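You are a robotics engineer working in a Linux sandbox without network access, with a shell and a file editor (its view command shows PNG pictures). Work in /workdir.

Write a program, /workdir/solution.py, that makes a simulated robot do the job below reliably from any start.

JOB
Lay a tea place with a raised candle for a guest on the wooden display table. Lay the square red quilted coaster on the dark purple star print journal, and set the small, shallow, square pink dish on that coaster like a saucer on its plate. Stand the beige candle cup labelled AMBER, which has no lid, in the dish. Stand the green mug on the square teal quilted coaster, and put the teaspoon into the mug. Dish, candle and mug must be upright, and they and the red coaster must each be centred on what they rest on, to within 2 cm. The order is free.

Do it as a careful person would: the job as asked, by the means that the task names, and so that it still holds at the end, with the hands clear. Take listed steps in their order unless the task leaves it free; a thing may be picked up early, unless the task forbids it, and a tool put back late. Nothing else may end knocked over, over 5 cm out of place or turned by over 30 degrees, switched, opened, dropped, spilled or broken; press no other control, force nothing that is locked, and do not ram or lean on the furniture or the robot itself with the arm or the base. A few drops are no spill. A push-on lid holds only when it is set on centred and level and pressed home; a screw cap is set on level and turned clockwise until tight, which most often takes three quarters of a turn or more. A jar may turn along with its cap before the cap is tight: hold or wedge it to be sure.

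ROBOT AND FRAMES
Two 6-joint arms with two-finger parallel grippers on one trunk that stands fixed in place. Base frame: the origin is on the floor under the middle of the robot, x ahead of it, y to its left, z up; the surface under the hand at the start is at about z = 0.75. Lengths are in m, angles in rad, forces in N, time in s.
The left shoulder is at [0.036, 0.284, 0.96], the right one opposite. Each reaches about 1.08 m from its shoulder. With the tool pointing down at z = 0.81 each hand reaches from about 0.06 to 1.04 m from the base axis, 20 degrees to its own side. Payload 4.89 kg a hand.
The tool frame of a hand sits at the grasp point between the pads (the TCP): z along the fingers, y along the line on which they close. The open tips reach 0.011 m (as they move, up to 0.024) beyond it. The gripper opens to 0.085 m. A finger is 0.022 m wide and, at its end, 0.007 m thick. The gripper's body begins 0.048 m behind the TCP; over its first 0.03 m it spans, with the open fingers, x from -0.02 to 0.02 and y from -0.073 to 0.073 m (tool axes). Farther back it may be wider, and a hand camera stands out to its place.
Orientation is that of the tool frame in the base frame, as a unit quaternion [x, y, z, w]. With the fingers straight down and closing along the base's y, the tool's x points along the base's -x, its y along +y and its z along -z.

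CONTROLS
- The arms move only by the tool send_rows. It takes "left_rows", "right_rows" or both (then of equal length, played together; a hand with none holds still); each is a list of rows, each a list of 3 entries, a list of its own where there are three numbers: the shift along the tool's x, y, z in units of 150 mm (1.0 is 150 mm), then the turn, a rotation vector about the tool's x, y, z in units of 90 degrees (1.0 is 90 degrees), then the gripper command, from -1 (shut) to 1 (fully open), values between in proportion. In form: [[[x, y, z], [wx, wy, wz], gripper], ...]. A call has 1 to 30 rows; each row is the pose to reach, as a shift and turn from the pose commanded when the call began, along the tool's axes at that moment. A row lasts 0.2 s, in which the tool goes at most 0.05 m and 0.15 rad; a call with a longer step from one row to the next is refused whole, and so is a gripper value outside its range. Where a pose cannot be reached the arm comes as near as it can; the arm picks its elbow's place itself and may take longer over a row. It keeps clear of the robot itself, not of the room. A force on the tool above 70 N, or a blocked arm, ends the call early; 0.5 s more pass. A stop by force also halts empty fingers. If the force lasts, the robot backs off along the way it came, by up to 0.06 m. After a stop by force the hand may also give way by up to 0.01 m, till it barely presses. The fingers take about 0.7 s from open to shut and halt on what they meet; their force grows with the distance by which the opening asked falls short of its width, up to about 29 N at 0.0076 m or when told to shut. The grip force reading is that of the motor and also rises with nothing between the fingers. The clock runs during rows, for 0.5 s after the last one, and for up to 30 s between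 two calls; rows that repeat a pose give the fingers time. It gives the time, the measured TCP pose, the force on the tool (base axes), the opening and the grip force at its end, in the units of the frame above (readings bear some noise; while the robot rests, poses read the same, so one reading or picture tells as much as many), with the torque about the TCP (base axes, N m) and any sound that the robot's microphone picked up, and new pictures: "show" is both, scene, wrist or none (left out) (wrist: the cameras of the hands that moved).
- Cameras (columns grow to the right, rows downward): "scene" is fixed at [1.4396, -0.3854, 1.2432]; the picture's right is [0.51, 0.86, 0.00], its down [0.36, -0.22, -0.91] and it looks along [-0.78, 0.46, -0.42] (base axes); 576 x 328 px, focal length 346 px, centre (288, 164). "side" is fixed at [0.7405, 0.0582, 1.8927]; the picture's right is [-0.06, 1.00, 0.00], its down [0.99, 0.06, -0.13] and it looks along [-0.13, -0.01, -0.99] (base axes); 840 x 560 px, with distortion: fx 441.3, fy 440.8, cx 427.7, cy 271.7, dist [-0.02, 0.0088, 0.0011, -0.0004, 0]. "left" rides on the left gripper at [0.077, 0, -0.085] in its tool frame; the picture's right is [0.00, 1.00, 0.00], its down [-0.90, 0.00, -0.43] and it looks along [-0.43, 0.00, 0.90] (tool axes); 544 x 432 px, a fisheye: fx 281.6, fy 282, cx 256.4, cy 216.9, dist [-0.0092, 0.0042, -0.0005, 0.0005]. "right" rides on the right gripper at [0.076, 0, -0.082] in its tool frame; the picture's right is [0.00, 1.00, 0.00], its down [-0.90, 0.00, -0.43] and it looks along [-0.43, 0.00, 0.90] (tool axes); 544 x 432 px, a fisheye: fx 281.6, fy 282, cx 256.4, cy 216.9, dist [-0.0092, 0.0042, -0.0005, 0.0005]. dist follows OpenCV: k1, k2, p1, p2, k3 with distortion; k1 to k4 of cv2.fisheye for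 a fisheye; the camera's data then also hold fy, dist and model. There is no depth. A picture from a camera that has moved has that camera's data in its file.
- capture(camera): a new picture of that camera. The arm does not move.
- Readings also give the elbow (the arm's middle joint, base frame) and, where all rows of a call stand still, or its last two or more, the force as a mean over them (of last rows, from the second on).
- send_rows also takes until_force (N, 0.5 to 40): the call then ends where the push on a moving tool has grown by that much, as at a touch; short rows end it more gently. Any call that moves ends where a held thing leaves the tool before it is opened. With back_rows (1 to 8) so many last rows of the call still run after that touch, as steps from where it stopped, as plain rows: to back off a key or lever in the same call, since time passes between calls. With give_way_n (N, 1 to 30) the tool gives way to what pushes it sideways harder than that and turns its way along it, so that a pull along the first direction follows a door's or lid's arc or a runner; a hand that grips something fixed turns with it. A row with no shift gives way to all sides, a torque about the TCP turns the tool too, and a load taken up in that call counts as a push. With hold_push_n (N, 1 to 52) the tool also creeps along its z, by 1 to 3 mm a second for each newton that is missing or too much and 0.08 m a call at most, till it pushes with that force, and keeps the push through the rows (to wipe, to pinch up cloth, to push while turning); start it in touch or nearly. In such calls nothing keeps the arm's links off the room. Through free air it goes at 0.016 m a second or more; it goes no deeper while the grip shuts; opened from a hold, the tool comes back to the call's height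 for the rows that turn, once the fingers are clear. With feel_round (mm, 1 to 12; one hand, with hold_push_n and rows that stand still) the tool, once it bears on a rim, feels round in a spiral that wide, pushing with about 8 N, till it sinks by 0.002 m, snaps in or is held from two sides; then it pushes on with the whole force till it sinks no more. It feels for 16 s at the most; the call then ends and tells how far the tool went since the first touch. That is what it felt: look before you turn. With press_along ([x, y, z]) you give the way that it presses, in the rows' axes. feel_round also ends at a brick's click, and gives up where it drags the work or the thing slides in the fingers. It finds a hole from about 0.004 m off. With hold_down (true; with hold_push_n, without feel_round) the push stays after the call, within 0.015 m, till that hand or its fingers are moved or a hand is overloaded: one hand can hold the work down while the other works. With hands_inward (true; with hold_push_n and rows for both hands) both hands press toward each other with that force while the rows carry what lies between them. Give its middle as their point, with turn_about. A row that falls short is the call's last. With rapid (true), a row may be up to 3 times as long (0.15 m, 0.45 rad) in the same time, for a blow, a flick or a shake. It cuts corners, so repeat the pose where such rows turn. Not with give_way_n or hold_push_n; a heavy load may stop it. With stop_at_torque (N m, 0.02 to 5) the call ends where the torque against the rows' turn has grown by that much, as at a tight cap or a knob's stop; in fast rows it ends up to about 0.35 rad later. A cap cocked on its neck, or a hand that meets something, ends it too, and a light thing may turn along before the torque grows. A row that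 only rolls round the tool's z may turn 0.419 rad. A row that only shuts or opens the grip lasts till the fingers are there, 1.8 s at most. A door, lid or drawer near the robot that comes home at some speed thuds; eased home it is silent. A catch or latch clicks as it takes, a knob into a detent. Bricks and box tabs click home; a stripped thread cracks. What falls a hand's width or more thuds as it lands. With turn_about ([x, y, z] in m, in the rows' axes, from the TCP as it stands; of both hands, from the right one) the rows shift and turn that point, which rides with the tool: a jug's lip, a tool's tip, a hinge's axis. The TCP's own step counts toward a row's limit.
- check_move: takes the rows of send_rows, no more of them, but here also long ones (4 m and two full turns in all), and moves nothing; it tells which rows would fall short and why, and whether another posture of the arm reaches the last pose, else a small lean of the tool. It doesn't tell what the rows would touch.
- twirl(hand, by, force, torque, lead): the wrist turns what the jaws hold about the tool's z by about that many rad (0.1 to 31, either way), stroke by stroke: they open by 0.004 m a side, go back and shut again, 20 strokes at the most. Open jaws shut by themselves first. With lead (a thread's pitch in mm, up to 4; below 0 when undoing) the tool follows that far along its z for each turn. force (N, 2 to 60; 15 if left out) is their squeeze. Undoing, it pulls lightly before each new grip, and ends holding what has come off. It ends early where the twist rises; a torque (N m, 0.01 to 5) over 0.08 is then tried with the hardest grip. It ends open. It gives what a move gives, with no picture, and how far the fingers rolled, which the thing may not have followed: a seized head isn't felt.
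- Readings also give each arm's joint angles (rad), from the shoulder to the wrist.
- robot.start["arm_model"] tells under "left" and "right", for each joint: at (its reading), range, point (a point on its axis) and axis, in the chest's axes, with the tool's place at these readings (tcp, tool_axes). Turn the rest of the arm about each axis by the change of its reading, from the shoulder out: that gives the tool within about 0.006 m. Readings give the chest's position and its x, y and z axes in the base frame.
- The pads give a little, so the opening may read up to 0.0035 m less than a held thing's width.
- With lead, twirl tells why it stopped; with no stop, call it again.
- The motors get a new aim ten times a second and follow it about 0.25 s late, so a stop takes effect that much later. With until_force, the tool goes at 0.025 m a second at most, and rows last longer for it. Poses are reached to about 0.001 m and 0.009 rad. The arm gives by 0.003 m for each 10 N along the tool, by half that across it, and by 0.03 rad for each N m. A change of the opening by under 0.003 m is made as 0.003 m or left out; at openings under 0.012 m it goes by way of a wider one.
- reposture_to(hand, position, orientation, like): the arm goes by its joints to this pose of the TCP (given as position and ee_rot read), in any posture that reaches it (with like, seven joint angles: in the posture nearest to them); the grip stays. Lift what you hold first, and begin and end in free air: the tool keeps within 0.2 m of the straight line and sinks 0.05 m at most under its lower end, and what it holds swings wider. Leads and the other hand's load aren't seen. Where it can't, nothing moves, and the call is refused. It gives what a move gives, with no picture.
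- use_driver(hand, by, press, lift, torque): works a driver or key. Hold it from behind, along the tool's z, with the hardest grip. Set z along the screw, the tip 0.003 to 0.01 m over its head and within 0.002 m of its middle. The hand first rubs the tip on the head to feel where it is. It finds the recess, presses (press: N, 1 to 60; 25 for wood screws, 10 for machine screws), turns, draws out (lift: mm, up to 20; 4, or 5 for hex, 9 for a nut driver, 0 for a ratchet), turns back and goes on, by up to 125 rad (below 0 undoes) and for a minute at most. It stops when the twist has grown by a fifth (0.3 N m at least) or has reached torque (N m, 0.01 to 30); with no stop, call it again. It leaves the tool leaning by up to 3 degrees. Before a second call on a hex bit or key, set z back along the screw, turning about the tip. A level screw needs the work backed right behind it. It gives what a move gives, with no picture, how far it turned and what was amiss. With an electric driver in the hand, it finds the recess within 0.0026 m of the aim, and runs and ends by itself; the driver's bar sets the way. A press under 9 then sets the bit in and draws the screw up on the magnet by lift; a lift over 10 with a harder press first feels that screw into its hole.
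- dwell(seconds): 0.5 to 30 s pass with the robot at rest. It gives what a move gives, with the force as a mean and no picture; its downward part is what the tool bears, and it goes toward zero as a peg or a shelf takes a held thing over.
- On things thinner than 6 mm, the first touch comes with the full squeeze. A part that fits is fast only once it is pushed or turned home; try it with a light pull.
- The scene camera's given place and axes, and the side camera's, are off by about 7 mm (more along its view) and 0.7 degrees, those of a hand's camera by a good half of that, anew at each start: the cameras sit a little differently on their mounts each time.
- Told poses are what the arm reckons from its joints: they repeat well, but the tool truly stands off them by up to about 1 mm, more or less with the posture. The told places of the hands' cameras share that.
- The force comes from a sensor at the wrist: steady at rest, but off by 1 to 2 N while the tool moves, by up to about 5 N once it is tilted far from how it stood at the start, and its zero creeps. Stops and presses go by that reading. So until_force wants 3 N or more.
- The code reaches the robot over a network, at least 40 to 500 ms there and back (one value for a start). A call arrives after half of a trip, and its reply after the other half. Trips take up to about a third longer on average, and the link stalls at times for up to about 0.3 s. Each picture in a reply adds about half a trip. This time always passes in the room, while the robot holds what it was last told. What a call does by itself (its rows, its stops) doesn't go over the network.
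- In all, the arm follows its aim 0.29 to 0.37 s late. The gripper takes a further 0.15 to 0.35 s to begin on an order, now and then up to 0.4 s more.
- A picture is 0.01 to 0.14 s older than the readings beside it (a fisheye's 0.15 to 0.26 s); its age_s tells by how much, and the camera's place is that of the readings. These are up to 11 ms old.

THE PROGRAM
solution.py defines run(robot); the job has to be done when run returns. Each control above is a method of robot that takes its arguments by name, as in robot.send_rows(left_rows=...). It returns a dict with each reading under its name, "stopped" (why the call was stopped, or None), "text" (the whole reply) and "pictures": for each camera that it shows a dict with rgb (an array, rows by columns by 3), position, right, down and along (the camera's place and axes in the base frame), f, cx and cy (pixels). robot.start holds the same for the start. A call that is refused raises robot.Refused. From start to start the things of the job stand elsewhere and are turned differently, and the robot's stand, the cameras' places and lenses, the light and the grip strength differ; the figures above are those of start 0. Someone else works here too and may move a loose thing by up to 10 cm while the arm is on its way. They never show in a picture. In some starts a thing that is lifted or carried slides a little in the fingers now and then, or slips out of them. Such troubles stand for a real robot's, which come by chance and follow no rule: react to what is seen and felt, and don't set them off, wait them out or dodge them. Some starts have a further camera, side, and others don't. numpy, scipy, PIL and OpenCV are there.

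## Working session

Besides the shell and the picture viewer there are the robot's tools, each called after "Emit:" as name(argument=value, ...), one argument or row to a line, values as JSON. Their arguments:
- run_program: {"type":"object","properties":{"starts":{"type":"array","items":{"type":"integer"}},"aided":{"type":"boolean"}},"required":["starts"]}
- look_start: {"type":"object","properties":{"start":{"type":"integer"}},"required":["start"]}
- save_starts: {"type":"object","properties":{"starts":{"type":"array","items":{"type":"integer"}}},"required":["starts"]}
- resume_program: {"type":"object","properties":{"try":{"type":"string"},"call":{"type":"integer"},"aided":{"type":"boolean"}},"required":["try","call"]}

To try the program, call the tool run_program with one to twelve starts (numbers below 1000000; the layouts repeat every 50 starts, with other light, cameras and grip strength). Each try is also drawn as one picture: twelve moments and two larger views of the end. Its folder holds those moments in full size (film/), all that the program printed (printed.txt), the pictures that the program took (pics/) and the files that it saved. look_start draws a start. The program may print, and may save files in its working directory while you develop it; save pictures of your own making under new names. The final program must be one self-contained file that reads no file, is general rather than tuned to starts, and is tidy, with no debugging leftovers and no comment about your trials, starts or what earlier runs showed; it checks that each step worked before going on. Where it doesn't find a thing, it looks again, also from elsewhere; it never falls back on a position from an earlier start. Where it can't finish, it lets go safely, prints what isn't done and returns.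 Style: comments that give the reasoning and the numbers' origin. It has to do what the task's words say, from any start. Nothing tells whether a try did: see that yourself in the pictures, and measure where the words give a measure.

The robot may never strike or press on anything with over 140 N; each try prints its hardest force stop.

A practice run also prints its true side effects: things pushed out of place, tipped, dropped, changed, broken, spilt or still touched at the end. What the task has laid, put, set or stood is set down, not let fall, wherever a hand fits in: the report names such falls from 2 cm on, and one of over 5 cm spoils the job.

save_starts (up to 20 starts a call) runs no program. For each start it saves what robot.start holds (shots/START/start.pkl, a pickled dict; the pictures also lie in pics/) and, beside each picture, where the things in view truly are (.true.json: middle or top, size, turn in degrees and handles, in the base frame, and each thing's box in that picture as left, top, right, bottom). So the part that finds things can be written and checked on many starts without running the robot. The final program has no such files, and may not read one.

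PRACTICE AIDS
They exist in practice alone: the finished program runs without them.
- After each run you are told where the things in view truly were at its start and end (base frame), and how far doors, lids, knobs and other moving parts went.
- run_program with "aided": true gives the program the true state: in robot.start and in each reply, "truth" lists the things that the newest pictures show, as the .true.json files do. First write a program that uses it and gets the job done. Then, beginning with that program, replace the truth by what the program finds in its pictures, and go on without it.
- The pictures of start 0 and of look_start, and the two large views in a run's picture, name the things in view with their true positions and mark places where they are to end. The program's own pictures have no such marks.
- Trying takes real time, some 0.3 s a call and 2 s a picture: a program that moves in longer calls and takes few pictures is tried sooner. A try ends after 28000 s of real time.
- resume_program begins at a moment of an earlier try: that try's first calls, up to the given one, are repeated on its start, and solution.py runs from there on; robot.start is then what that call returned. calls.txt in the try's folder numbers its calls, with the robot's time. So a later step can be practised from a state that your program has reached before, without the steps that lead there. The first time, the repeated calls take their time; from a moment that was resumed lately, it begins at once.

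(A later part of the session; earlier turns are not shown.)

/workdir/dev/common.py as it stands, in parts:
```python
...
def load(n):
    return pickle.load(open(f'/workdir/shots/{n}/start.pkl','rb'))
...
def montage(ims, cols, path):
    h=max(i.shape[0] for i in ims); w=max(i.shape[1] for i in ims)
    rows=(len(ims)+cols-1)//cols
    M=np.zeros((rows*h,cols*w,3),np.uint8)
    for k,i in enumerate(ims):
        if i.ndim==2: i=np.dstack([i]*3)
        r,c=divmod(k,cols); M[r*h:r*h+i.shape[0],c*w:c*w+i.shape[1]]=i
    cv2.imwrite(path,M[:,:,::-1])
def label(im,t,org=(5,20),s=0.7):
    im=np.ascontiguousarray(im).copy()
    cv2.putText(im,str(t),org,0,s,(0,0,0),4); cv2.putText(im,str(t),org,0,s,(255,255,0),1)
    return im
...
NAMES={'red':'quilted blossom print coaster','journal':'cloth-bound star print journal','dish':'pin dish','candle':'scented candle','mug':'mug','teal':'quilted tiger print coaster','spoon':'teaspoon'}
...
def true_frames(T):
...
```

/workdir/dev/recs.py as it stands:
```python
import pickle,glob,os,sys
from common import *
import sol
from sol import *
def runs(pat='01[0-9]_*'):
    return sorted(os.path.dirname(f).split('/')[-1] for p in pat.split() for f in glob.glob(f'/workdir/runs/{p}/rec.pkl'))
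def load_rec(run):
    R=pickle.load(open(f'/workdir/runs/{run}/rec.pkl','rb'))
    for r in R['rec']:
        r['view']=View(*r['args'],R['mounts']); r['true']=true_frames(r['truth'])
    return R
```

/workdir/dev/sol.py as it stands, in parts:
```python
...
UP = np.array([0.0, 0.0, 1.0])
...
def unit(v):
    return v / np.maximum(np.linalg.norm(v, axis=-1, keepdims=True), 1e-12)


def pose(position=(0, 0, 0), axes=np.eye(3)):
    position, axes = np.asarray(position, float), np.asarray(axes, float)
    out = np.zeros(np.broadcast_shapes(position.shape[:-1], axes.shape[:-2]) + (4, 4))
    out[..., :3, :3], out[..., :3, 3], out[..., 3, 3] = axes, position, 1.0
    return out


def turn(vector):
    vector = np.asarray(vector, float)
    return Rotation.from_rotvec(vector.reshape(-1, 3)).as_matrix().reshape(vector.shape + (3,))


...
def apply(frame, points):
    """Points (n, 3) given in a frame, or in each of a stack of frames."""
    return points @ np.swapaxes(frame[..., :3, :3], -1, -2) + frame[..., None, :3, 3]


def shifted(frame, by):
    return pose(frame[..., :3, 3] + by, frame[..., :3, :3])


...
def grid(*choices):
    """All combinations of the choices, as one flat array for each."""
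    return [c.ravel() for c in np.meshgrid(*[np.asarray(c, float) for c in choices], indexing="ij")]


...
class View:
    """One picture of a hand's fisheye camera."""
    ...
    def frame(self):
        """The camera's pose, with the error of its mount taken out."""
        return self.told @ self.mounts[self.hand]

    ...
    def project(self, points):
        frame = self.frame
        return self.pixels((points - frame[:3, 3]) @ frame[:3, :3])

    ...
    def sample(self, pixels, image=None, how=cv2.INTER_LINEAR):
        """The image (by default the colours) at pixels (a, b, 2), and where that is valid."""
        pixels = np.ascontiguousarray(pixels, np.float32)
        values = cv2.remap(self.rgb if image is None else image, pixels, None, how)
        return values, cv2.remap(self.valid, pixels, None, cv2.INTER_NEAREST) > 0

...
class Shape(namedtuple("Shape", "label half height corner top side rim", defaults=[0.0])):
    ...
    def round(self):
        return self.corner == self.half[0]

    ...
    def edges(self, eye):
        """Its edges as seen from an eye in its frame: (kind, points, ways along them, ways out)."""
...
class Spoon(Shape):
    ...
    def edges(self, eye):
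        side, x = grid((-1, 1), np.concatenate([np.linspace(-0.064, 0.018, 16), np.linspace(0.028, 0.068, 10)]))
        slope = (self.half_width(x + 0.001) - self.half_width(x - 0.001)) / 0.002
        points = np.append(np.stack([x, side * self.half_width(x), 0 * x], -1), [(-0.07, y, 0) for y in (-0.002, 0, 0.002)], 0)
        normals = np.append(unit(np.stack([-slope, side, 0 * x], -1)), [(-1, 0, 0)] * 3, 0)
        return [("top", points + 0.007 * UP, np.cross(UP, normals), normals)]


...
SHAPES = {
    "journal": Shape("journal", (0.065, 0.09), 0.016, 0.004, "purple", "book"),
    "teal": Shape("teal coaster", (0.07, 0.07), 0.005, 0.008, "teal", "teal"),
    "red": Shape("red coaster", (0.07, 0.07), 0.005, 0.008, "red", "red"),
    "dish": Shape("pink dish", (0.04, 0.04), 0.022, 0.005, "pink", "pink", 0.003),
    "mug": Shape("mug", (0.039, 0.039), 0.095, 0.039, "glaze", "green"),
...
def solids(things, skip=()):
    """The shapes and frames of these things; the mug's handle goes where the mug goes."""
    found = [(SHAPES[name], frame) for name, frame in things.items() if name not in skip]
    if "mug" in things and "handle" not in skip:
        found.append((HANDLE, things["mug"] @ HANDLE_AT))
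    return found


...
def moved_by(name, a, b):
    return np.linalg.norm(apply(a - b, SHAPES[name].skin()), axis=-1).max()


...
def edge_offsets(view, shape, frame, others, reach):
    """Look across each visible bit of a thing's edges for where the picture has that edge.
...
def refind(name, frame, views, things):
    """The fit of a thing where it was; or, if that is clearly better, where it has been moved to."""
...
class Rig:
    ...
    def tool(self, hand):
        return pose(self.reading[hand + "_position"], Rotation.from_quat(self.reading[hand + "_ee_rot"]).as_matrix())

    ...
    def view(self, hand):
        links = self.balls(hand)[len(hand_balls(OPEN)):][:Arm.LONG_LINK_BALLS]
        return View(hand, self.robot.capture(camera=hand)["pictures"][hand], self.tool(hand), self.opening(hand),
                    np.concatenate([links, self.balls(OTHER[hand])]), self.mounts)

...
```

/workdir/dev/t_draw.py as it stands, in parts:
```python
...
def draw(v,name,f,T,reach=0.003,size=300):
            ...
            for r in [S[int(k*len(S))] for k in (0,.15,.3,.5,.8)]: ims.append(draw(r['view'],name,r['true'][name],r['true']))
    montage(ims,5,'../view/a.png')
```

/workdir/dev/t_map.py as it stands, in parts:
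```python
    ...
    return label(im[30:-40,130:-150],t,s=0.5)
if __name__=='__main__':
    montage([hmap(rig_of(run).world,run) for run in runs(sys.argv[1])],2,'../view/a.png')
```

```bash
cd /workdir/dev; cat > t_seat.py <<'E'
from t_draw import *
ims=[]
for spec in sys.argv[1:]:
    run,times=spec.split(':'); R=pickle.load(open(f'/workdir/runs/{run}/rec.pkl','rb'))
    for t in times.split(','):
        r=min(R['rec'],key=lambda r:abs(r['time']-float(t))); v=View(*r['args'],R['mounts']); name=r['tag'].split()[1]
        T=dict(r['things']); 
        im=np.uint8(v.rgb).copy(); im[v.valid==0]=im[v.valid==0]*0.6
        if name in T:
          e=edge_offsets(v,SHAPES[name],T[name],solids(T,(name,)),0.003)
          if e is not None:
            P,A,o,s,px,tr=e
            for p,q,w in zip(v.project(P),v.project(P+A*o[:,None]),s):
                cv2.circle(im,tuple(np.int32(np.round(p))),2,(0,255,255) if w>0.4 else (255,0,0),-1)
        ims.append(label(im,run[4:]+' '+t))
montage(ims,3,'../view/a.png')
E
python3 t_seat.py 014_start27:515,989 014_start0:786,1087 014_start3:905,1058
```

```text
(no output)
```

View /workdir/view/a.png

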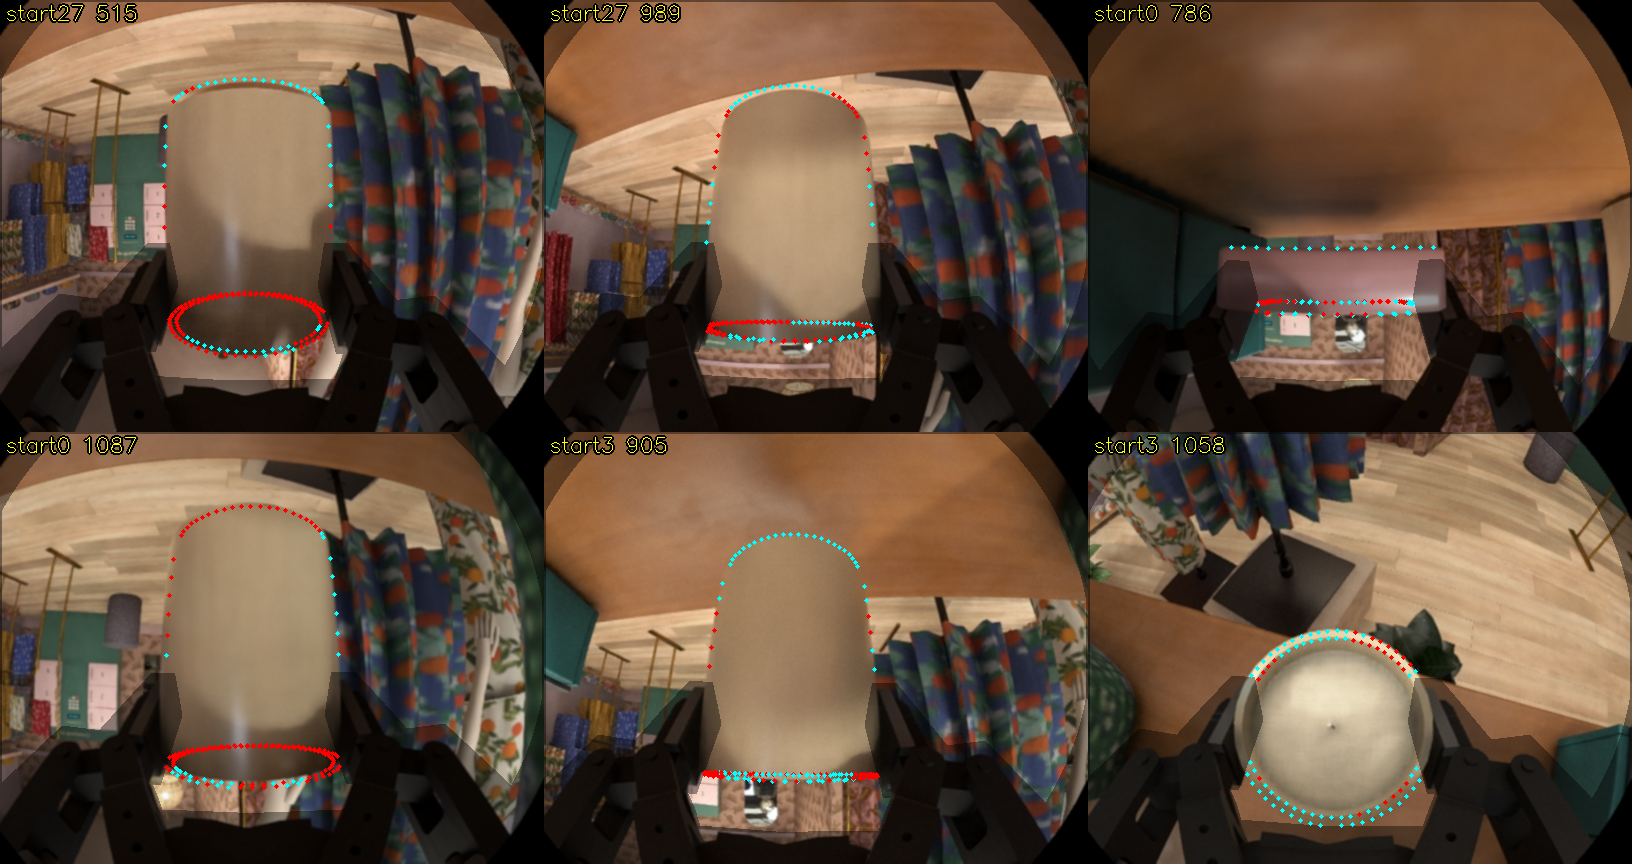

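```bash
cd /workdir/dev; cat > mk_held.py <<'E'
from recs import *
out=[]
for run in runs('0*'):
    try: R=pickle.load(open(f'/workdir/runs/{run}/rec.pkl','rb'))
    except Exception as e: continue
    if not isinstance(R,dict) or 'rec' not in R: continue
    for r in R['rec']:
        w=r['tag'].split()
        if w[0]=='held' and w[1] in('mug','candle','dish') and NAMES[w[1]] in r['seen'] and r['args'][3]<0.083 and r['args'][3]>0.001:
            T=true_frames(r['truth'])[w[1]]
            if np.linalg.norm(T[:3,3]-r['args'][2][:3,3])<0.12:
                out.append(dict(run=run,time=r.get('time',0),name=w[1],args=r['args'],mounts=R['mounts'],true=T,tilt=r['truth'][NAMES[w[1]]].get('tilt',0),believed=r['things'].get(w[1])))
pickle.dump(out,open('held.pkl','wb')); print(len(out))
from collections import Counter
print(Counter((o['name'],int(round(np.degrees(np.arccos(min(1,-o['args'][2][2,2])))/5)*5),'f' if o['args'][2][2,0]>0.02 else '',round(o['args'][3]*100)) for o in out))
E
python3 mk_held.py
```

```text
164
Counter({('mug', 0, '', 8): 52, ('dish', 15, '', 8): 14, ('candle', 60, 'f', 7): 13, ('dish', 0, '', 8): 12, ('dish', 15, '', 0): 11, ('candle', 50, 'f', 7): 11, ('candle', 30, '', 7): 8, ('dish', 45, 'f', 8): 8, ('dish', 30, '', 0): 8, ('candle', 50, '', 7): 7, ('candle', 55, '', 7): 4, ('dish', 30, 'f', 0): 3, ('candle', 0, '', 7): 2, ('dish', 50, 'f', 8): 2, ('candle', 65, '', 7): 2, ('candle', 40, '', 7): 2, ('dish', 0, '', 0): 1, ('dish', 30, 'f', 8): 1, ('mug', 30, 'f', 8): 1, ('dish', 50, '', 8): 1, ('candle', 60, '', 7): 1})
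```

```bash
cd /workdir/dev; cat > t_slide.py <<'E'
from recs import *
import time
D=pickle.load(open('held.pkl','rb'))
def slide_scores(name,frame,view,slides,g0=0.03,sig=1.0,lat=0.003):
    shape=SHAPES[name]; eye=view.frame[:3,3]
    log=cv2.GaussianBlur(np.log(view.rgb+8),(0,0),sig)
    side=view.tool[:3,1]; ahead=np.cross(side,UP)
    u,v=grid(np.arange(-lat,lat+1e-5,0.00075),np.arange(-0.0015,0.0016,0.00075))
    off=u[:,None]*ahead+v[:,None]*side
    out=[]
    for s in slides:
        f=shifted(frame,-s*UP)
        E=shape.edges((eye-f[:3,3])@f[:3,:3])
        P,A=[np.concatenate([e[k] for e in E])@f[:3,:3].T for k in (1,2)]; P=P+f[:3,3]
        px=view.project(P+off[:,None]); t=unit(view.project(P+A*1e-3)-view.project(P)); n=t[:,::-1]*(1,-1)
        a,va=view.sample(px+n,log); b,vb=view.sample(px-n,log)
        g=np.linalg.norm(a-b,axis=-1)/2; ok=va&vb
        sc=(ok*g**2/(g**2+g0**2)).sum(-1)/np.maximum(ok.sum(-1),1)-0.02*(u/0.003)**2
        k=np.argmax(sc); out.append((sc[k],u[k],v[k]))
    return np.array(out)
if __name__=='__main__':
  rng=np.random.default_rng(0)
  for d in D: d['view']=View(*d['args'],d['mounts'])
  for g0,sig in eval(sys.argv[1]):
    rows={}
    for d in D:
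        v=d['view']; T=d['true']; sl=np.arange(-0.016,0.0241,0.001)
        S=slide_scores(d['name'],T,v,sl,g0,sig); k=np.argmax(S[:,0])
        far=S[np.abs(sl-sl[k])>0.0045,0].max()
        key=(d['name'],int(round(np.degrees(np.arccos(min(1,-v.tool[2,2])))/15)*15),'f' if v.tool[2,0]>0.02 else '',round(v.opening*100))
        rows.setdefault(key,[]).append((sl[k]*1000,S[k,0],S[k,0]-far))
    print(g0,sig)
    for key in sorted(rows):
        a=np.array(rows[key]); print('  ',key,len(a),'err med %.0f [%.0f %.0f] bad %d'%(np.median(a[:,0]),a[:,0].min(),a[:,0].max(),(abs(a[:,0])>3.5).sum()),'score %.2f-%.2f lead %.2f-%.2f'%(a[:,1].min(),a[:,1].max(),a[:,2].min(),a[:,2].max()))
E
time python3 t_slide.py "[(0.03,1.0),(0.06,1.0)]"
```

```text
0.03 1.0
   ('candle', 0, '', 7) 2 err med -1 [-1 -1] bad 0 score 0.82-0.83 lead 0.12-0.13
   ('candle', 30, '', 7) 8 err med -0 [-1 0] bad 0 score 0.85-0.89 lead 0.17-0.25
   ('candle', 45, '', 7) 9 err med -10 [-16 0] bad 5 score 0.63-0.75 lead 0.00-0.15
   ('candle', 45, 'f', 7) 11 err med -1 [-1 0] bad 0 score 0.86-0.93 lead 0.06-0.16
   ('candle', 60, '', 7) 7 err med -1 [-2 0] bad 0 score 0.54-0.61 lead 0.03-0.20
   ('candle', 60, 'f', 7) 13 err med -1 [-2 0] bad 0 score 0.86-0.95 lead 0.08-0.12
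   ('dish', 0, '', 0) 1 err med -1 [-1 -1] bad 0 score 0.87-0.87 lead 0.06-0.06
   ('dish', 0, '', 8) 12 err med -1 [-2 -1] bad 0 score 0.87-0.93 lead 0.15-0.21
   ('dish', 15, '', 0) 11 err med 0 [-1 1] bad 0 score 0.81-0.96 lead 0.12-0.20
   ('dish', 15, '', 8) 14 err med 0 [-1 2] bad 0 score 0.75-0.88 lead 0.02-0.27
   ('dish', 30, '', 0) 8 err med -0 [-1 0] bad 0 score 0.82-0.88 lead 0.17-0.29
   ('dish', 30, 'f', 0) 3 err med -1 [-3 0] bad 0 score 0.97-0.98 lead 0.02-0.07
   ('dish', 30, 'f', 8) 1 err med 0 [0 0] bad 0 score 0.96-0.96 lead 0.06-0.06
   ('dish', 45, '', 8) 1 err med -7 [-7 -7] bad 1 score 0.72-0.72 lead 0.11-0.11
   ('dish', 45, 'f', 8) 10 err med -1 [-4 0] bad 1 score 0.90-0.92 lead 0.02-0.05
   ('mug', 0, '', 8) 52 err med -2 [-16 1] bad 9 score 0.54-0.94 lead 0.03-0.17
   ('mug', 30, 'f', 8) 1 err med -3 [-3 -3] bad 0 score 0.96-0.96 lead 0.04-0.04
0.06 1.0
   ('candle', 0, '', 7) 2 err med -1 [-1 -1] bad 0 score 0.68-0.69 lead 0.18-0.18
   ('candle', 30, '', 7) 8 err med -1 [-1 0] bad 0 score 0.67-0.78 lead 0.17-0.31
   ('candle', 45, '', 7) 9 err med -2 [-11 0] bad 4 score 0.47-0.57 lead 0.01-0.13
   ('candle', 45, 'f', 7) 11 err med -1 [-1 0] bad 0 score 0.72-0.83 lead 0.09-0.23
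   ('candle', 60, '', 7) 7 err med -1 [-2 0] bad 0 score 0.39-0.45 lead 0.04-0.18
   ('candle', 60, 'f', 7) 13 err med -1 [-2 0] bad 0 score 0.74-0.85 lead 0.15-0.18
   ('dish', 0, '', 0) 1 err med -1 [-1 -1] bad 0 score 0.76-0.76 lead 0.12-0.12
   ('dish', 0, '', 8) 12 err med -1 [-2 -1] bad 0 score 0.73-0.81 lead 0.20-0.28
   ('dish', 15, '', 0) 11 err med 0 [-1 1] bad 0 score 0.62-0.87 lead 0.08-0.25
   ('dish', 15, '', 8) 14 err med -0 [-10 0] bad 1 score 0.58-0.76 lead 0.07-0.30
   ('dish', 30, '', 0) 8 err med 0 [-1 0] bad 0 score 0.66-0.74 lead 0.23-0.33
   ('dish', 30, 'f', 0) 3 err med 0 [-3 0] bad 0 score 0.91-0.92 lead 0.03-0.08
   ('dish', 30, 'f', 8) 1 err med 0 [0 0] bad 0 score 0.89-0.89 lead 0.14-0.14
   ('dish', 45, '', 8) 1 err med -7 [-7 -7] bad 1 score 0.56-0.56 lead 0.15-0.15
   ('dish', 45, 'f', 8) 10 err med -1 [-5 0] bad 2 score 0.77-0.84 lead 0.01-0.07
   ('mug', 0, '', 8) 52 err med -2 [-16 1] bad 7 score 0.38-0.82 lead 0.02-0.18
   ('mug', 30, 'f', 8) 1 err med -3 [-3 -3] bad 0 score 0.87-0.87 lead 0.10-0.10
real	0m28.697s
user	0m25.863s
sys	0m2.969s
```

```bash
cd /workdir/dev; cat > t_slide2.py <<'E'
from t_slide import *
ims=[]
for d in D:
    v=View(*d['args'],d['mounts']); T=d['true']; sl=np.arange(-0.016,0.0241,0.001)
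    S=slide_scores(d['name'],T,v,sl,0.05,1.0); k=np.argmax(S[:,0])
    if abs(sl[k])>0.0035:
        im=np.uint8(255*(v.rgb/255)**0.7).copy(); im[v.valid==0]=im[v.valid==0]*0.6
        side=v.tool[:3,1]; ahead=np.cross(side,UP)
        for f,c in((T,(0,255,255)),(shifted(T,-sl[k]*UP+S[k,1]*ahead+S[k,2]*side),(255,0,0))):
            for e in SHAPES[d['name']].edges((v.frame[:3,3]-f[:3,3])@f[:3,:3]):
                for p in v.project(apply(f,e[1])): cv2.circle(im,tuple(np.int32(np.round(p))),1,c,-1)
        ims.append(label(im[60:,60:460],'%s %.0f %.0f tilt%d'%(d['run'][4:],d['time'],sl[k]*1000,d['tilt'])))
print(len(ims)); montage(ims[::2][:8],4,'../view/a.png')
E
python3 t_slide2.py
```

```text
16
```

View /workdir/view/a.png

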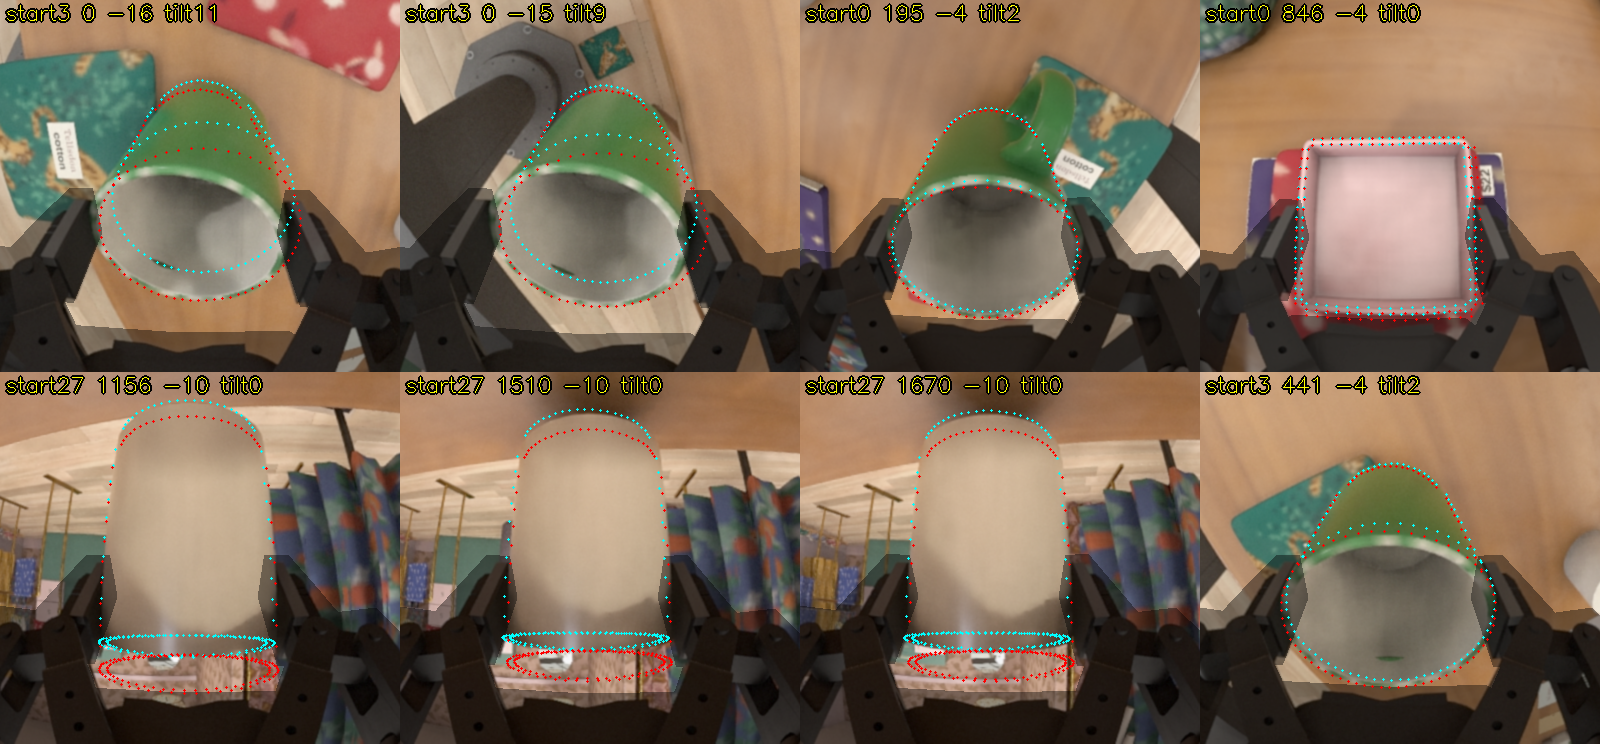

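```bash
cd /workdir/dev; python3 - <<'E'
from recs import *
for run in ['010_start3','010_start0','010_start12','014_start0','014_start3','014_start12']:
    R=pickle.load(open(f'/workdir/runs/{run}/rec.pkl','rb')); last=None; line=''
    for r in R['rec']:
        w=r['tag'].split()
        if w[0]=='held' and w[1]!='red' and NAMES[w[1]] in r['seen']:
            t=r['truth'][NAMES[w[1]]]; tool=r['args'][2]
            if np.linalg.norm(np.array(t['centre'])-tool[:3,3])>0.12: continue
            loc=(np.array(t['centre'])-tool[:3,3])@tool[:3,:3]*1000
            if last is None or last[0]!=w[1] : line+='\n  %s t%.0f:'%(w[1],np.degrees(np.arccos(min(1,-tool[2,2])))); last=(w[1],loc,0)
            if np.abs(loc-last[1]).max()>1.5 or (w[1]!='spoon' and abs(t.get('tilt',0)-last[2])>1): line+=' @%.0f d%s tilt%d'%(r.get('time',0),np.round(loc-last[1]).astype(int),t.get('tilt',0))
            else: line+=' .'
            last=(w[1],loc,t.get('tilt',0))
    print(run,line)
print([t for t in R['rec'][-1]['truth'].values() if t['name']=='teaspoon'])
E
```

```text
010_start3 
  mug t1: @0 d[0 0 0] tilt11 . @0 d[-2  1 -2] tilt9
  dish t15: . @0 d[-2  1 -1] tilt8 @0 d[2 0 1] tilt1 @0 d[-2  1 -7] tilt0
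010_start0 
  mug t0: .
  dish t49: . @0 d[-5 -1  4] tilt1
  spoon t66: .
010_start12 
  mug t0: .
  dish t0: .
  spoon t66: .
014_start0 
  mug t0: . . . @192 d[-1  0  4] tilt2 @195 d[0 1 2] tilt2 . . . .
  spoon t35: . . . . . . .
  dish t50: . @833 d[-3  0  0] tilt0 . . . . . . .
  candle t55: . @1136 d[-3  0 -1] tilt0 @1183 d[-5  0  6] tilt0 @1259 d[-45   0  -8] tilt0 . . . @1267 d[-4  1  3] tilt1 . . . . . . . .
014_start3 
  mug t0: . . . @438 d[ 1 -1  7] tilt2 . . .
  spoon t35: . . . . .
  dish t15: . . . . . . . . . . .
  candle t40: . . @1058 d[-37  -1  -2] tilt0 . . . . . . . . . .
014_start12 
  dish t0: . . . . . . . . . .
  mug t0: . . . . . .
  spoon t0: . . . . . . . . . . . . . . . . . . . . . . . . . . . .
[{'name': 'teaspoon', 'centre': [0.499, -0.116, 0.759], 'size': [0.14, 0.029, 0.014], 'yaw': -26.0, 'tilt': 5, 'foot_top_z': [0.748, 0.771], 'handles': [[0.482, -0.108, 0.76]]}]
```

```bash
cd /workdir/dev; cat > t_slide3.py <<'E'
from recs import *
import time
D=pickle.load(open('held.pkl','rb'))
def seat_in_fingers(name, frame, view, tilts=(-9,-6,-3,0,3,6,9), g0=0.05, pt=0.004, ps=0.03,sig=1.0):
    slide, ahead, aside, tilt = grid(np.arange(-2, 31), np.arange(-2, 3), (-1, 0, 1), tilts)
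    across, tcp = view.tool[:3, 1], view.tool[:3, 3]
    moves = pose(tcp + 0.001 * (np.outer(ahead, np.cross(across, UP)) + np.outer(aside, across) - np.outer(slide, UP)),
                 turn(np.outer(np.radians(tilt), across))) @ pose(-tcp)
    edges = SHAPES[name].edges((view.frame[:3, 3] - frame[:3, 3]) @ frame[:3, :3])
    points, along = [np.concatenate([edge[k] for edge in edges]) for k in (1, 2)]
    step = view.project(apply(frame, points + 0.001 * along)) - view.project(apply(frame, points))
    normal, spots = unit(step)[:, ::-1] * (1, -1), view.project(apply(moves @ frame, points))
    shades = cv2.GaussianBlur(np.log(view.rgb + 8), (0, 0), sig)
    (outer, valid), (inner, _) = [view.sample(spots + side * normal, shades) for side in (1, -1)]
    contrast = ((outer - inner) ** 2).sum(-1)
    match = (valid * contrast / (contrast + (2*g0) ** 2)).sum(-1) / np.maximum(valid.sum(-1), 1)
    score=match - pt * np.abs(tilt) - ps * (np.abs(slide) > 2)-0.002*ahead**2
    best = np.argmax(score)
    return slide[best],tilt[best],match[best]
if __name__=='__main__':
  for d in D: d['view']=View(*d['args'],d['mounts'])
  for kw in eval(sys.argv[1]):
    rows={}; t0=time.time()
    for i,d in enumerate(D):
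        v=d['view']; T=d['true']
        if d['tilt']>3: continue
        key=(d['name'],int(round(np.degrees(np.arccos(min(1,-v.tool[2,2])))/15)*15),'f' if v.tool[2,0]>0.02 else '',round(v.opening*100))
        s0=(0,7,16)[i%3]
        s,t,m=seat_in_fingers(d['name'],shifted(T,s0*0.001*UP),v,**kw)
        rows.setdefault(key,[]).append((s-s0,t,m))
    print(kw,'%.2f s'%((time.time()-t0)/len(D)))
    for key in sorted(rows):
        a=np.array(rows[key]); print('  ',key,len(a),'err med %.0f [%.0f %.0f] bad %d'%(np.median(a[:,0]),a[:,0].min(),a[:,0].max(),(abs(a[:,0])>3.5).sum()),'tilts',(a[:,1]!=0).sum(),int(abs(a[:,1]).max()),'m %.2f-%.2f'%(a[:,2].min(),a[:,2].max()))
E
time python3 t_slide3.py "[dict(),dict(tilts=(0,))]"
```

```text
{} 0.09 s
   ('candle', 0, '', 7) 2 err med -1 [-1 -1] bad 0 tilts 1 3 m 0.73-0.73
   ('candle', 30, '', 7) 8 err med -0 [-1 0] bad 0 tilts 0 0 m 0.72-0.80
   ('candle', 45, '', 7) 9 err med -4 [-9 0] bad 5 tilts 6 9 m 0.46-0.65
   ('candle', 45, 'f', 7) 11 err med 0 [-1 0] bad 0 tilts 6 3 m 0.73-0.88
   ('candle', 60, '', 7) 7 err med -1 [-17 0] bad 2 tilts 4 9 m 0.44-0.52
   ('candle', 60, 'f', 7) 13 err med 0 [-2 0] bad 0 tilts 0 0 m 0.73-0.90
   ('dish', 0, '', 0) 1 err med -1 [-1 -1] bad 0 tilts 0 0 m 0.80-0.80
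   ('dish', 0, '', 8) 12 err med -1 [-2 -1] bad 0 tilts 0 0 m 0.77-0.85
   ('dish', 15, '', 0) 11 err med 0 [0 2] bad 0 tilts 0 0 m 0.69-0.88
   ('dish', 15, '', 8) 13 err med -1 [-1 0] bad 0 tilts 0 0 m 0.69-0.82
   ('dish', 30, '', 0) 8 err med 0 [-1 1] bad 0 tilts 0 0 m 0.72-0.78
   ('dish', 30, 'f', 0) 3 err med -4 [-7 -1] bad 2 tilts 0 0 m 0.92-0.95
   ('dish', 30, 'f', 8) 1 err med -1 [-1 -1] bad 0 tilts 0 0 m 0.89-0.89
   ('dish', 45, '', 8) 1 err med -3 [-3 -3] bad 0 tilts 1 6 m 0.86-0.86
   ('dish', 45, 'f', 8) 10 err med -4 [-6 0] bad 5 tilts 9 9 m 0.83-0.89
   ('mug', 0, '', 8) 49 err med -2 [-5 1] bad 2 tilts 3 3 m 0.66-0.87
   ('mug', 30, 'f', 8) 1 err med -2 [-2 -2] bad 0 tilts 1 3 m 0.92-0.92
{'tilts': (0,)} 0.02 s
   ('candle', 0, '', 7) 2 err med -1 [-1 -1] bad 0 tilts 0 0 m 0.70-0.73
   ('candle', 30, '', 7) 8 err med -0 [-1 0] bad 0 tilts 0 0 m 0.72-0.80
   ('candle', 45, '', 7) 9 err med -1 [-16 0] bad 3 tilts 0 0 m 0.46-0.62
   ('candle', 45, 'f', 7) 11 err med -1 [-1 0] bad 0 tilts 0 0 m 0.72-0.88
   ('candle', 60, '', 7) 7 err med -1 [-2 0] bad 0 tilts 0 0 m 0.42-0.49
   ('candle', 60, 'f', 7) 13 err med 0 [-2 0] bad 0 tilts 0 0 m 0.73-0.90
   ('dish', 0, '', 0) 1 err med -1 [-1 -1] bad 0 tilts 0 0 m 0.80-0.80
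   ('dish', 0, '', 8) 12 err med -1 [-2 -1] bad 0 tilts 0 0 m 0.77-0.85
   ('dish', 15, '', 0) 11 err med 0 [0 2] bad 0 tilts 0 0 m 0.69-0.88
   ('dish', 15, '', 8) 13 err med -1 [-1 0] bad 0 tilts 0 0 m 0.69-0.82
   ('dish', 30, '', 0) 8 err med 0 [-1 1] bad 0 tilts 0 0 m 0.72-0.78
   ('dish', 30, 'f', 0) 3 err med -4 [-7 -1] bad 2 tilts 0 0 m 0.92-0.95
   ('dish', 30, 'f', 8) 1 err med -1 [-1 -1] bad 0 tilts 0 0 m 0.89-0.89
   ('dish', 45, '', 8) 1 err med -7 [-7 -7] bad 1 tilts 0 0 m 0.60-0.60
   ('dish', 45, 'f', 8) 10 err med -1 [-5 0] bad 2 tilts 0 0 m 0.78-0.85
   ('mug', 0, '', 8) 49 err med -2 [-5 1] bad 3 tilts 0 0 m 0.66-0.87
   ('mug', 30, 'f', 8) 1 err med -3 [-3 -3] bad 0 tilts 0 0 m 0.90-0.90
real	0m22.112s
user	0m20.251s
sys	0m3.303s
```

```bash
cd /workdir/dev; cat > t_insp.py <<'E'
from t_draw import *
ims=[]
for spec in sys.argv[1:]:
    run,name,t0,t1=spec.split(':'); R=pickle.load(open(f'/workdir/runs/{run}/rec.pkl','rb'))
    S=[r for r in R['rec'] if float(t0)<=r['time']<=float(t1) and r['tag'].startswith('inspect')]
    V=[View(*r['args'],R['mounts']) for r in S]; th=S[0]['things']; T=true_frames(S[-1]['truth'])
    for n in th: print(n,np.round((T[n]-th[n])[:3,3]*1000,1),end='; ')
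    print()
    for k in range(len(V)):
        f=refind(name,th.get(name,T[name]),V[:k+1],th); g=fit(name,T[name],V[k:k+1],th,0.003)
        print(k,'m%.2f b%.1f'%(f.match,f.blur*1000),np.round((T[name]-f.frame)[:3,3]*1000,1),'single m%.2f'%g.match)
        ims.append(draw(V[k],name,th.get(name,T[name]),th,0.003,380))
montage(ims,4,'../view/a.png')
E
python3 t_insp.py 014_start0:red:520:552 014_start3:red:360:399
```

```text
mug [0.2 0.7 0. ]; journal [-0.3  0.8  0. ]; teal [0.  0.2 0. ]; red [-0.6  0.2  0. ]; spoon [ -6.4   1.7 -61. ]; dish [0.7 0.4 0. ]; candle [-2.3  0.6  0. ]; 
0 m0.90 b1.0 [-1.2 -0.   0. ] single m0.90
1 m0.92 b0.9 [-1.4  0.1  0. ] single m0.99
2 m0.90 b0.7 [-0.9  0.2  0. ] single m0.83
mug [ 0.8 -0.9  0. ]; journal [ 2.1 -0.   0. ]; teal [ 0.7 -2.7  0. ]; red [1.2 0.3 0. ]; spoon [-1.5  0.   0. ]; dish [ 0.5 -1.3  0. ]; candle [1.6 0.5 0. ]; 
0 m0.86 b0.9 [1.8 0.1 0. ] single m0.86
1 m0.85 b0.7 [1.7 0.5 0. ] single m0.83
2 m0.84 b0.6 [1.7 0.3 0. ] single m0.87
3 m0.84 b0.5 [1.7 0.4 0. ] single m0.73
```

View /workdir/view/a.png

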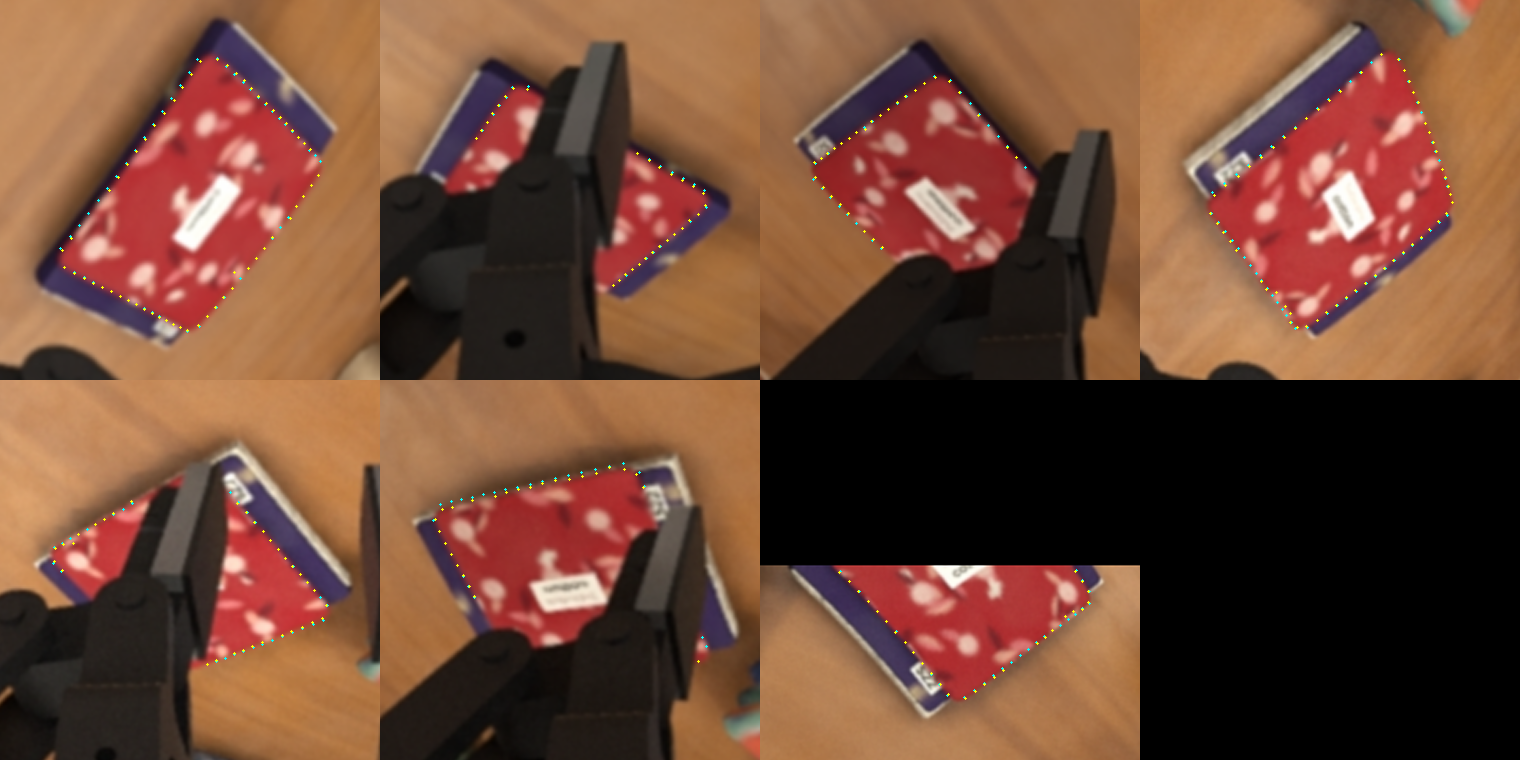

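```bash
cd /workdir/dev; cat t_watch.py; python3 - <<'E'
from t_draw import *
ims=[]
for run,t,name in [('014_start0',199,'journal'),('014_start36',228,'journal'),('014_start3',838,'journal')]:
    R=pickle.load(open(f'/workdir/runs/{run}/rec.pkl','rb'))
    r=min(R['rec'],key=lambda r:abs(r['time']-t)); v=View(*r['args'],R['mounts']); th=r['things']
    a=fit(name,th[name],[v],th,0.003); b=refind(name,th[name],[v],th)
    print(run,a.match,a.blur,moved_by(name,a.frame,th[name]),b.match,b.blur,moved_by(name,b.frame,th[name]))
    ims+=[draw(v,name,th[name],th,0.003,380),draw(v,name,b.frame,th,0.003,380)]
montage(ims,4,'../view/a.png')
E
python3 brief.py 14 21 | cut -c1-1500;  python3 brief.py 14 12 | cut -c1-3500
```

```text
from recs import *
from t_find import err
import collections,time
rng=np.random.default_rng(1); C=collections.Counter(); t0=time.time(); n=0
for run in runs(sys.argv[1]):
    R=load_rec(run)
    for i,r in enumerate(R['rec']):
        if r['tag']=='final' or (r['tag']=='survey' and i%4>1 and i<8) or (r['tag']=='survey' and i>=8 and i%2): continue
        T=dict(r['true']); v=r['view']; held=r['tag'][5:] if r['tag'].startswith('held') else None
        if len(T)<7: continue
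        if held: T[held]=r['things'][held]
        n+=1
        for name in T:
            if name==held or r['truth'][NAMES[name]].get('tilt',0)>5 or T[name][2,3]<0.74 or NAMES[name] not in r['seen']: continue
            f=refind(name,T[name],[v],T); d=moved_by(name,f.frame,T[name])
            C[name,'n']+=1
            if f.match>SURE_MATCH and f.blur<0.003 and d>0.005+3*f.blur: print('FALSE',run,i,r['tag'],name,'%.0fmm m%.2f b%.1f'%(d*1000,f.match,f.blur*1000),f.frame[:3,3].round(3),flush=True)
            if len(sys.argv)>2 and T[name][2,3]<0.752 and np.linalg.norm(v.frame[:3,3]-T[name][:3,3])<0.7:
                old=pose(T[name][:3,3]+rng.uniform(0.02,0.1)*heading(rng.uniform(0,6.3)),T[name][:3,:3]); U=dict(T); U[name]=old
                f=refind(name,old,[v],U); far='far' if np.linalg.norm(v.frame[:3,3]-T[name][:3,3])>0.45 else 'near'
                k='miss' if f.match<=SURE_MATCH or f.blur>=0.003 else 'found' if err(name,f.frame,T[name])[0]<6 else 'WRONG'
                C[name,far,k]+=1
print(sorted(C.items(),key=str),(time.time()-t0)/n)
014_start0 0.6368637274269477 0.001927781585087868 0.004533516715842909 0.6368637274269477 0.001927781585087868 0.004533516715842909
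014_start36 0.829904299346501 0.002721435077737987 0.013255233108302933 0.829904299346501 0.002721435077737987 0.013255233108302933
014_start3 0.8628257817928751 0.00801832809971673 0.0039209424729825535 0.8628257817928751 0.00801832809971673 0.0039209424729825535
== 014_start21
91 SURVEY unsure [] | 91 PLAN red on journal left+right g24 t0 w162 | 126 MOVED journal [0.5 -9.3] m0.85 now journal[1.3 8.3] | 126 STALE journal[1.3 8.3] m0.85 b1.6 | 126 TROUBLE red coaster: something has been moved | 135 PLAN mug on teal left g29 t0 w78 | 158 lower None | 188 PLAN spoon on mug right g31 t35f w8 | 214 WIDTH [0.0] | 218 MOVED spoon [-15.2 5.1] m0.87 now spoon[-0.8 -1.4] yaw-1 | 218 follow spoon[-0.8 -1.4] yaw-1 m0.87 b0.6 NOT OK | 218 TROUBLE teaspoon: it is not in the fingers | 231 PLAN red on journal left+right g24 t0 w162 | 244 MOVED journal [0.0 -10.0] m0.85 now journal[1.0 8.4] | 244 STALE journal[1.0 8.4] m0.85 b1.6 | 244 TROUBLE red coaster: something has been moved | 253 PLAN spoon on mug right g31 t35f w8 | 280 STOP stopped in row 1 (right hand): the held thing left the tool; the commanded pose is now the measured one | 280 WIDTH [0.0] | 284 MOVED spoon [-3.1 1.8] m0.90 now spoon[-0.9 -1.2] | 284 follow spoon[-0.9 -1.2] m0.90 b0.6 NOT OK | 284 TROUBLE teaspoon: it is not in the fingers | 297 PLAN red on journal left+right g24 t0 w162 | 308 MOVED journal [0.0 -9.9] m0.85 now journal[0.9 8.4] | 308 STALE journal[0.9 8.4] m0.85 b1.6 | 308 TROUBLE red coaster: something has been moved | 318 PLAN spoon on mug right g31 t35f w8 | 344 WIDTH [0.0] | 349 MOVED spoon [58.1 -12.8] m0.91 now spoon[-2.0 -1.1 -1.0] yaw1 tilt5 | 349 follow spoon[-2.0 -1.1 -1.0] yaw1 tilt5 m0.91 b0.9 NOT OK | 349 TROUBLE teaspoon: it is not in the fingers | 362 PLAN red on journal 
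== 014_start12
99 SURVEY unsure ['candle'] | 136 INSPECT candle[-2.0 -3.0] views 2 | 136 PLAN red on journal left+right g23 t0 w162 | 206 support journal[0.9 -1.9] m0.53 b0.6 | 220 PLAN mug on teal left g28 t0 w78 | 242 STALE mug[-89.5 6.6] yaw1 m0.07 b0.2 | 242 follow mug[-89.5 6.6] yaw1 m0.07 b0.2 NOT OK | 242 TROUBLE mug: something has been moved | 266 INSPECT mug[0.8 -1.4] yaw1 views 3 | 266 PLAN dish on red right g10 t0 w80 | 294 lower None | 343 TROUBLE candle: there is no room to handle it | 343 PLAN mug on teal left g28 t0 w78 | 368 lower None | 399 PLAN spoon on mug left g25 t0 w8 | 455 MOVED mug [-4.0 -10.1] m0.75 now mug[4.1 10.2] yaw-4 | 455 STALE mug[4.1 10.2] yaw-4 m0.75 b1.2 | 458 STALE mug[4.1 10.2] yaw-4 m0.71 b1.2 | 460 STALE mug[4.1 10.2] yaw-4 m0.50 b0.6 | 463 MOVED mug [8.6 9.4] m0.68 now mug[-4.5 0.8] yaw-1 | 479 MOVED teal [89.4 46.6] m0.86 now teal[-90.5 -47.8] yaw30 | 479 MOVED mug [-4.3 -1.0 -2.2] m0.60 now mug[-0.2 1.7 2.2] yaw51 | 479 STALE teal[-90.5 -47.8] yaw30 m0.86 b1.7 | 483 STALE teal[-90.5 -47.8] yaw30 m0.92 b20.0 | 485 STALE teal[-90.5 -47.8] yaw30 m0.88 b20.0 | 488 STALE teal[-90.5 -47.8] yaw30 m0.77 b20.0 | 492 STALE teal[-90.5 -47.8] yaw30 m0.00 binf | 494 STALE teal[-90.5 -47.8] yaw30 m0.00 binf | 499 STALE teal[-90.5 -47.8] yaw30 m0.00 binf | 502 STALE teal[-90.5 -47.8] yaw30 m0.00 binf | 505 STALE teal[-90.5 -47.8] yaw30 m0.00 binf | 508 STALE teal[-90.5 -47.8] yaw30 m0.00 binf | 512 MOVED teal [-89.3 -47.1] m0.78 now teal[-1.2 -0.7] yaw1 | 512 MOVED mug [-0.8 3.2 2.2] m0.85 now mug[0.6 -1.5] yaw-162 | 532 STOP stopped in row 11 (left hand): the held thing left the tool; the commanded pose is now the measured one | 532 ASIDE | 532 WIDTH [0.0] | 537 follow spoon[59.8 5.3 -104.5] yaw-37 tilt5 m0.00 binf | 537 TROUBLE teaspoon: stopped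 in row 11 (left hand): the held thing left the tool | 570 MOVED spoon [59.7 6.2 -97.5] m0.95 now spoon[0.2 -0.9 -7.0] yaw1 tilt5 | 584 INSPECT spoon[0.1 -0.6 -7.0] yaw1 tilt5 views 2 | 584 MAKE ROOM | 584 TROUBLE candle: there is no room to handle it | 584 MAKE ROOM | 584 TROUBLE teaspoon: there is no room to handle it | 584 MAKE ROOM | 584 TROUBLE candle: there is no room to handle it | 584 MAKE ROOM | 584 TROUBLE teaspoon: there is no room to handle it | 584 MAKE ROOM | 584 TROUBLE candle: there is no room to handle it | 686 SURVEY spoon[-0.4 -0.7 -7.0] yaw1 candle[-2.0 -3.0] unsure ['candle'] | 727 INSPECT candle[-2.1 -3.3] views 2 | 727 MAKE ROOM | 727 TROUBLE teaspoon: there is no room to handle it | 830 SURVEY spoon[0.1 -1.1 -7.0] yaw2 candle[-2.1 -3.3] unsure ['candle'] | 868 INSPECT candle[-3.0 -1.7] views 2 | 868 MAKE ROOM | 868 TROUBLE candle: there is no room to handle it | 868 MAKE ROOM | 868 TROUBLE teaspoon: there is no room to handle it | 868 MAKE ROOM | 868 TROUBLE candle: there is no room to handle it | 868 MAKE ROOM | 868 TROUBLE teaspoon: there is no room to handle it | 868 MAKE ROOM | 868 TROUBLE candle: there is no room to handle it | 868 MAKE ROOM | 868 TROUBLE teaspoon: there is no room to handle it | 868 MAKE ROOM | 868 TROUBLE candle: there is no room to handle it | 980 SURVEY spoon[0.0 0.1 -7.0] candle[-3.0 -1.7] unsure ['candle'] | 1042 INSPECT candle LOST views 2 | 1042 MAKE ROOM | 1042 TROUBLE teaspoon: there is no room to handle it | 1140 SURVEY spoon[0.3 -0.0 -7.0] unsure ['candle'] | 1140 INSPECT candle LOST views 0 | 1140 MAKE ROOM | 1140 TROUBLE teaspoon: there is no room to handle it | 1140 MAKE ROOM | 1140 TROUBLE teaspoon: there is no room to h
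```

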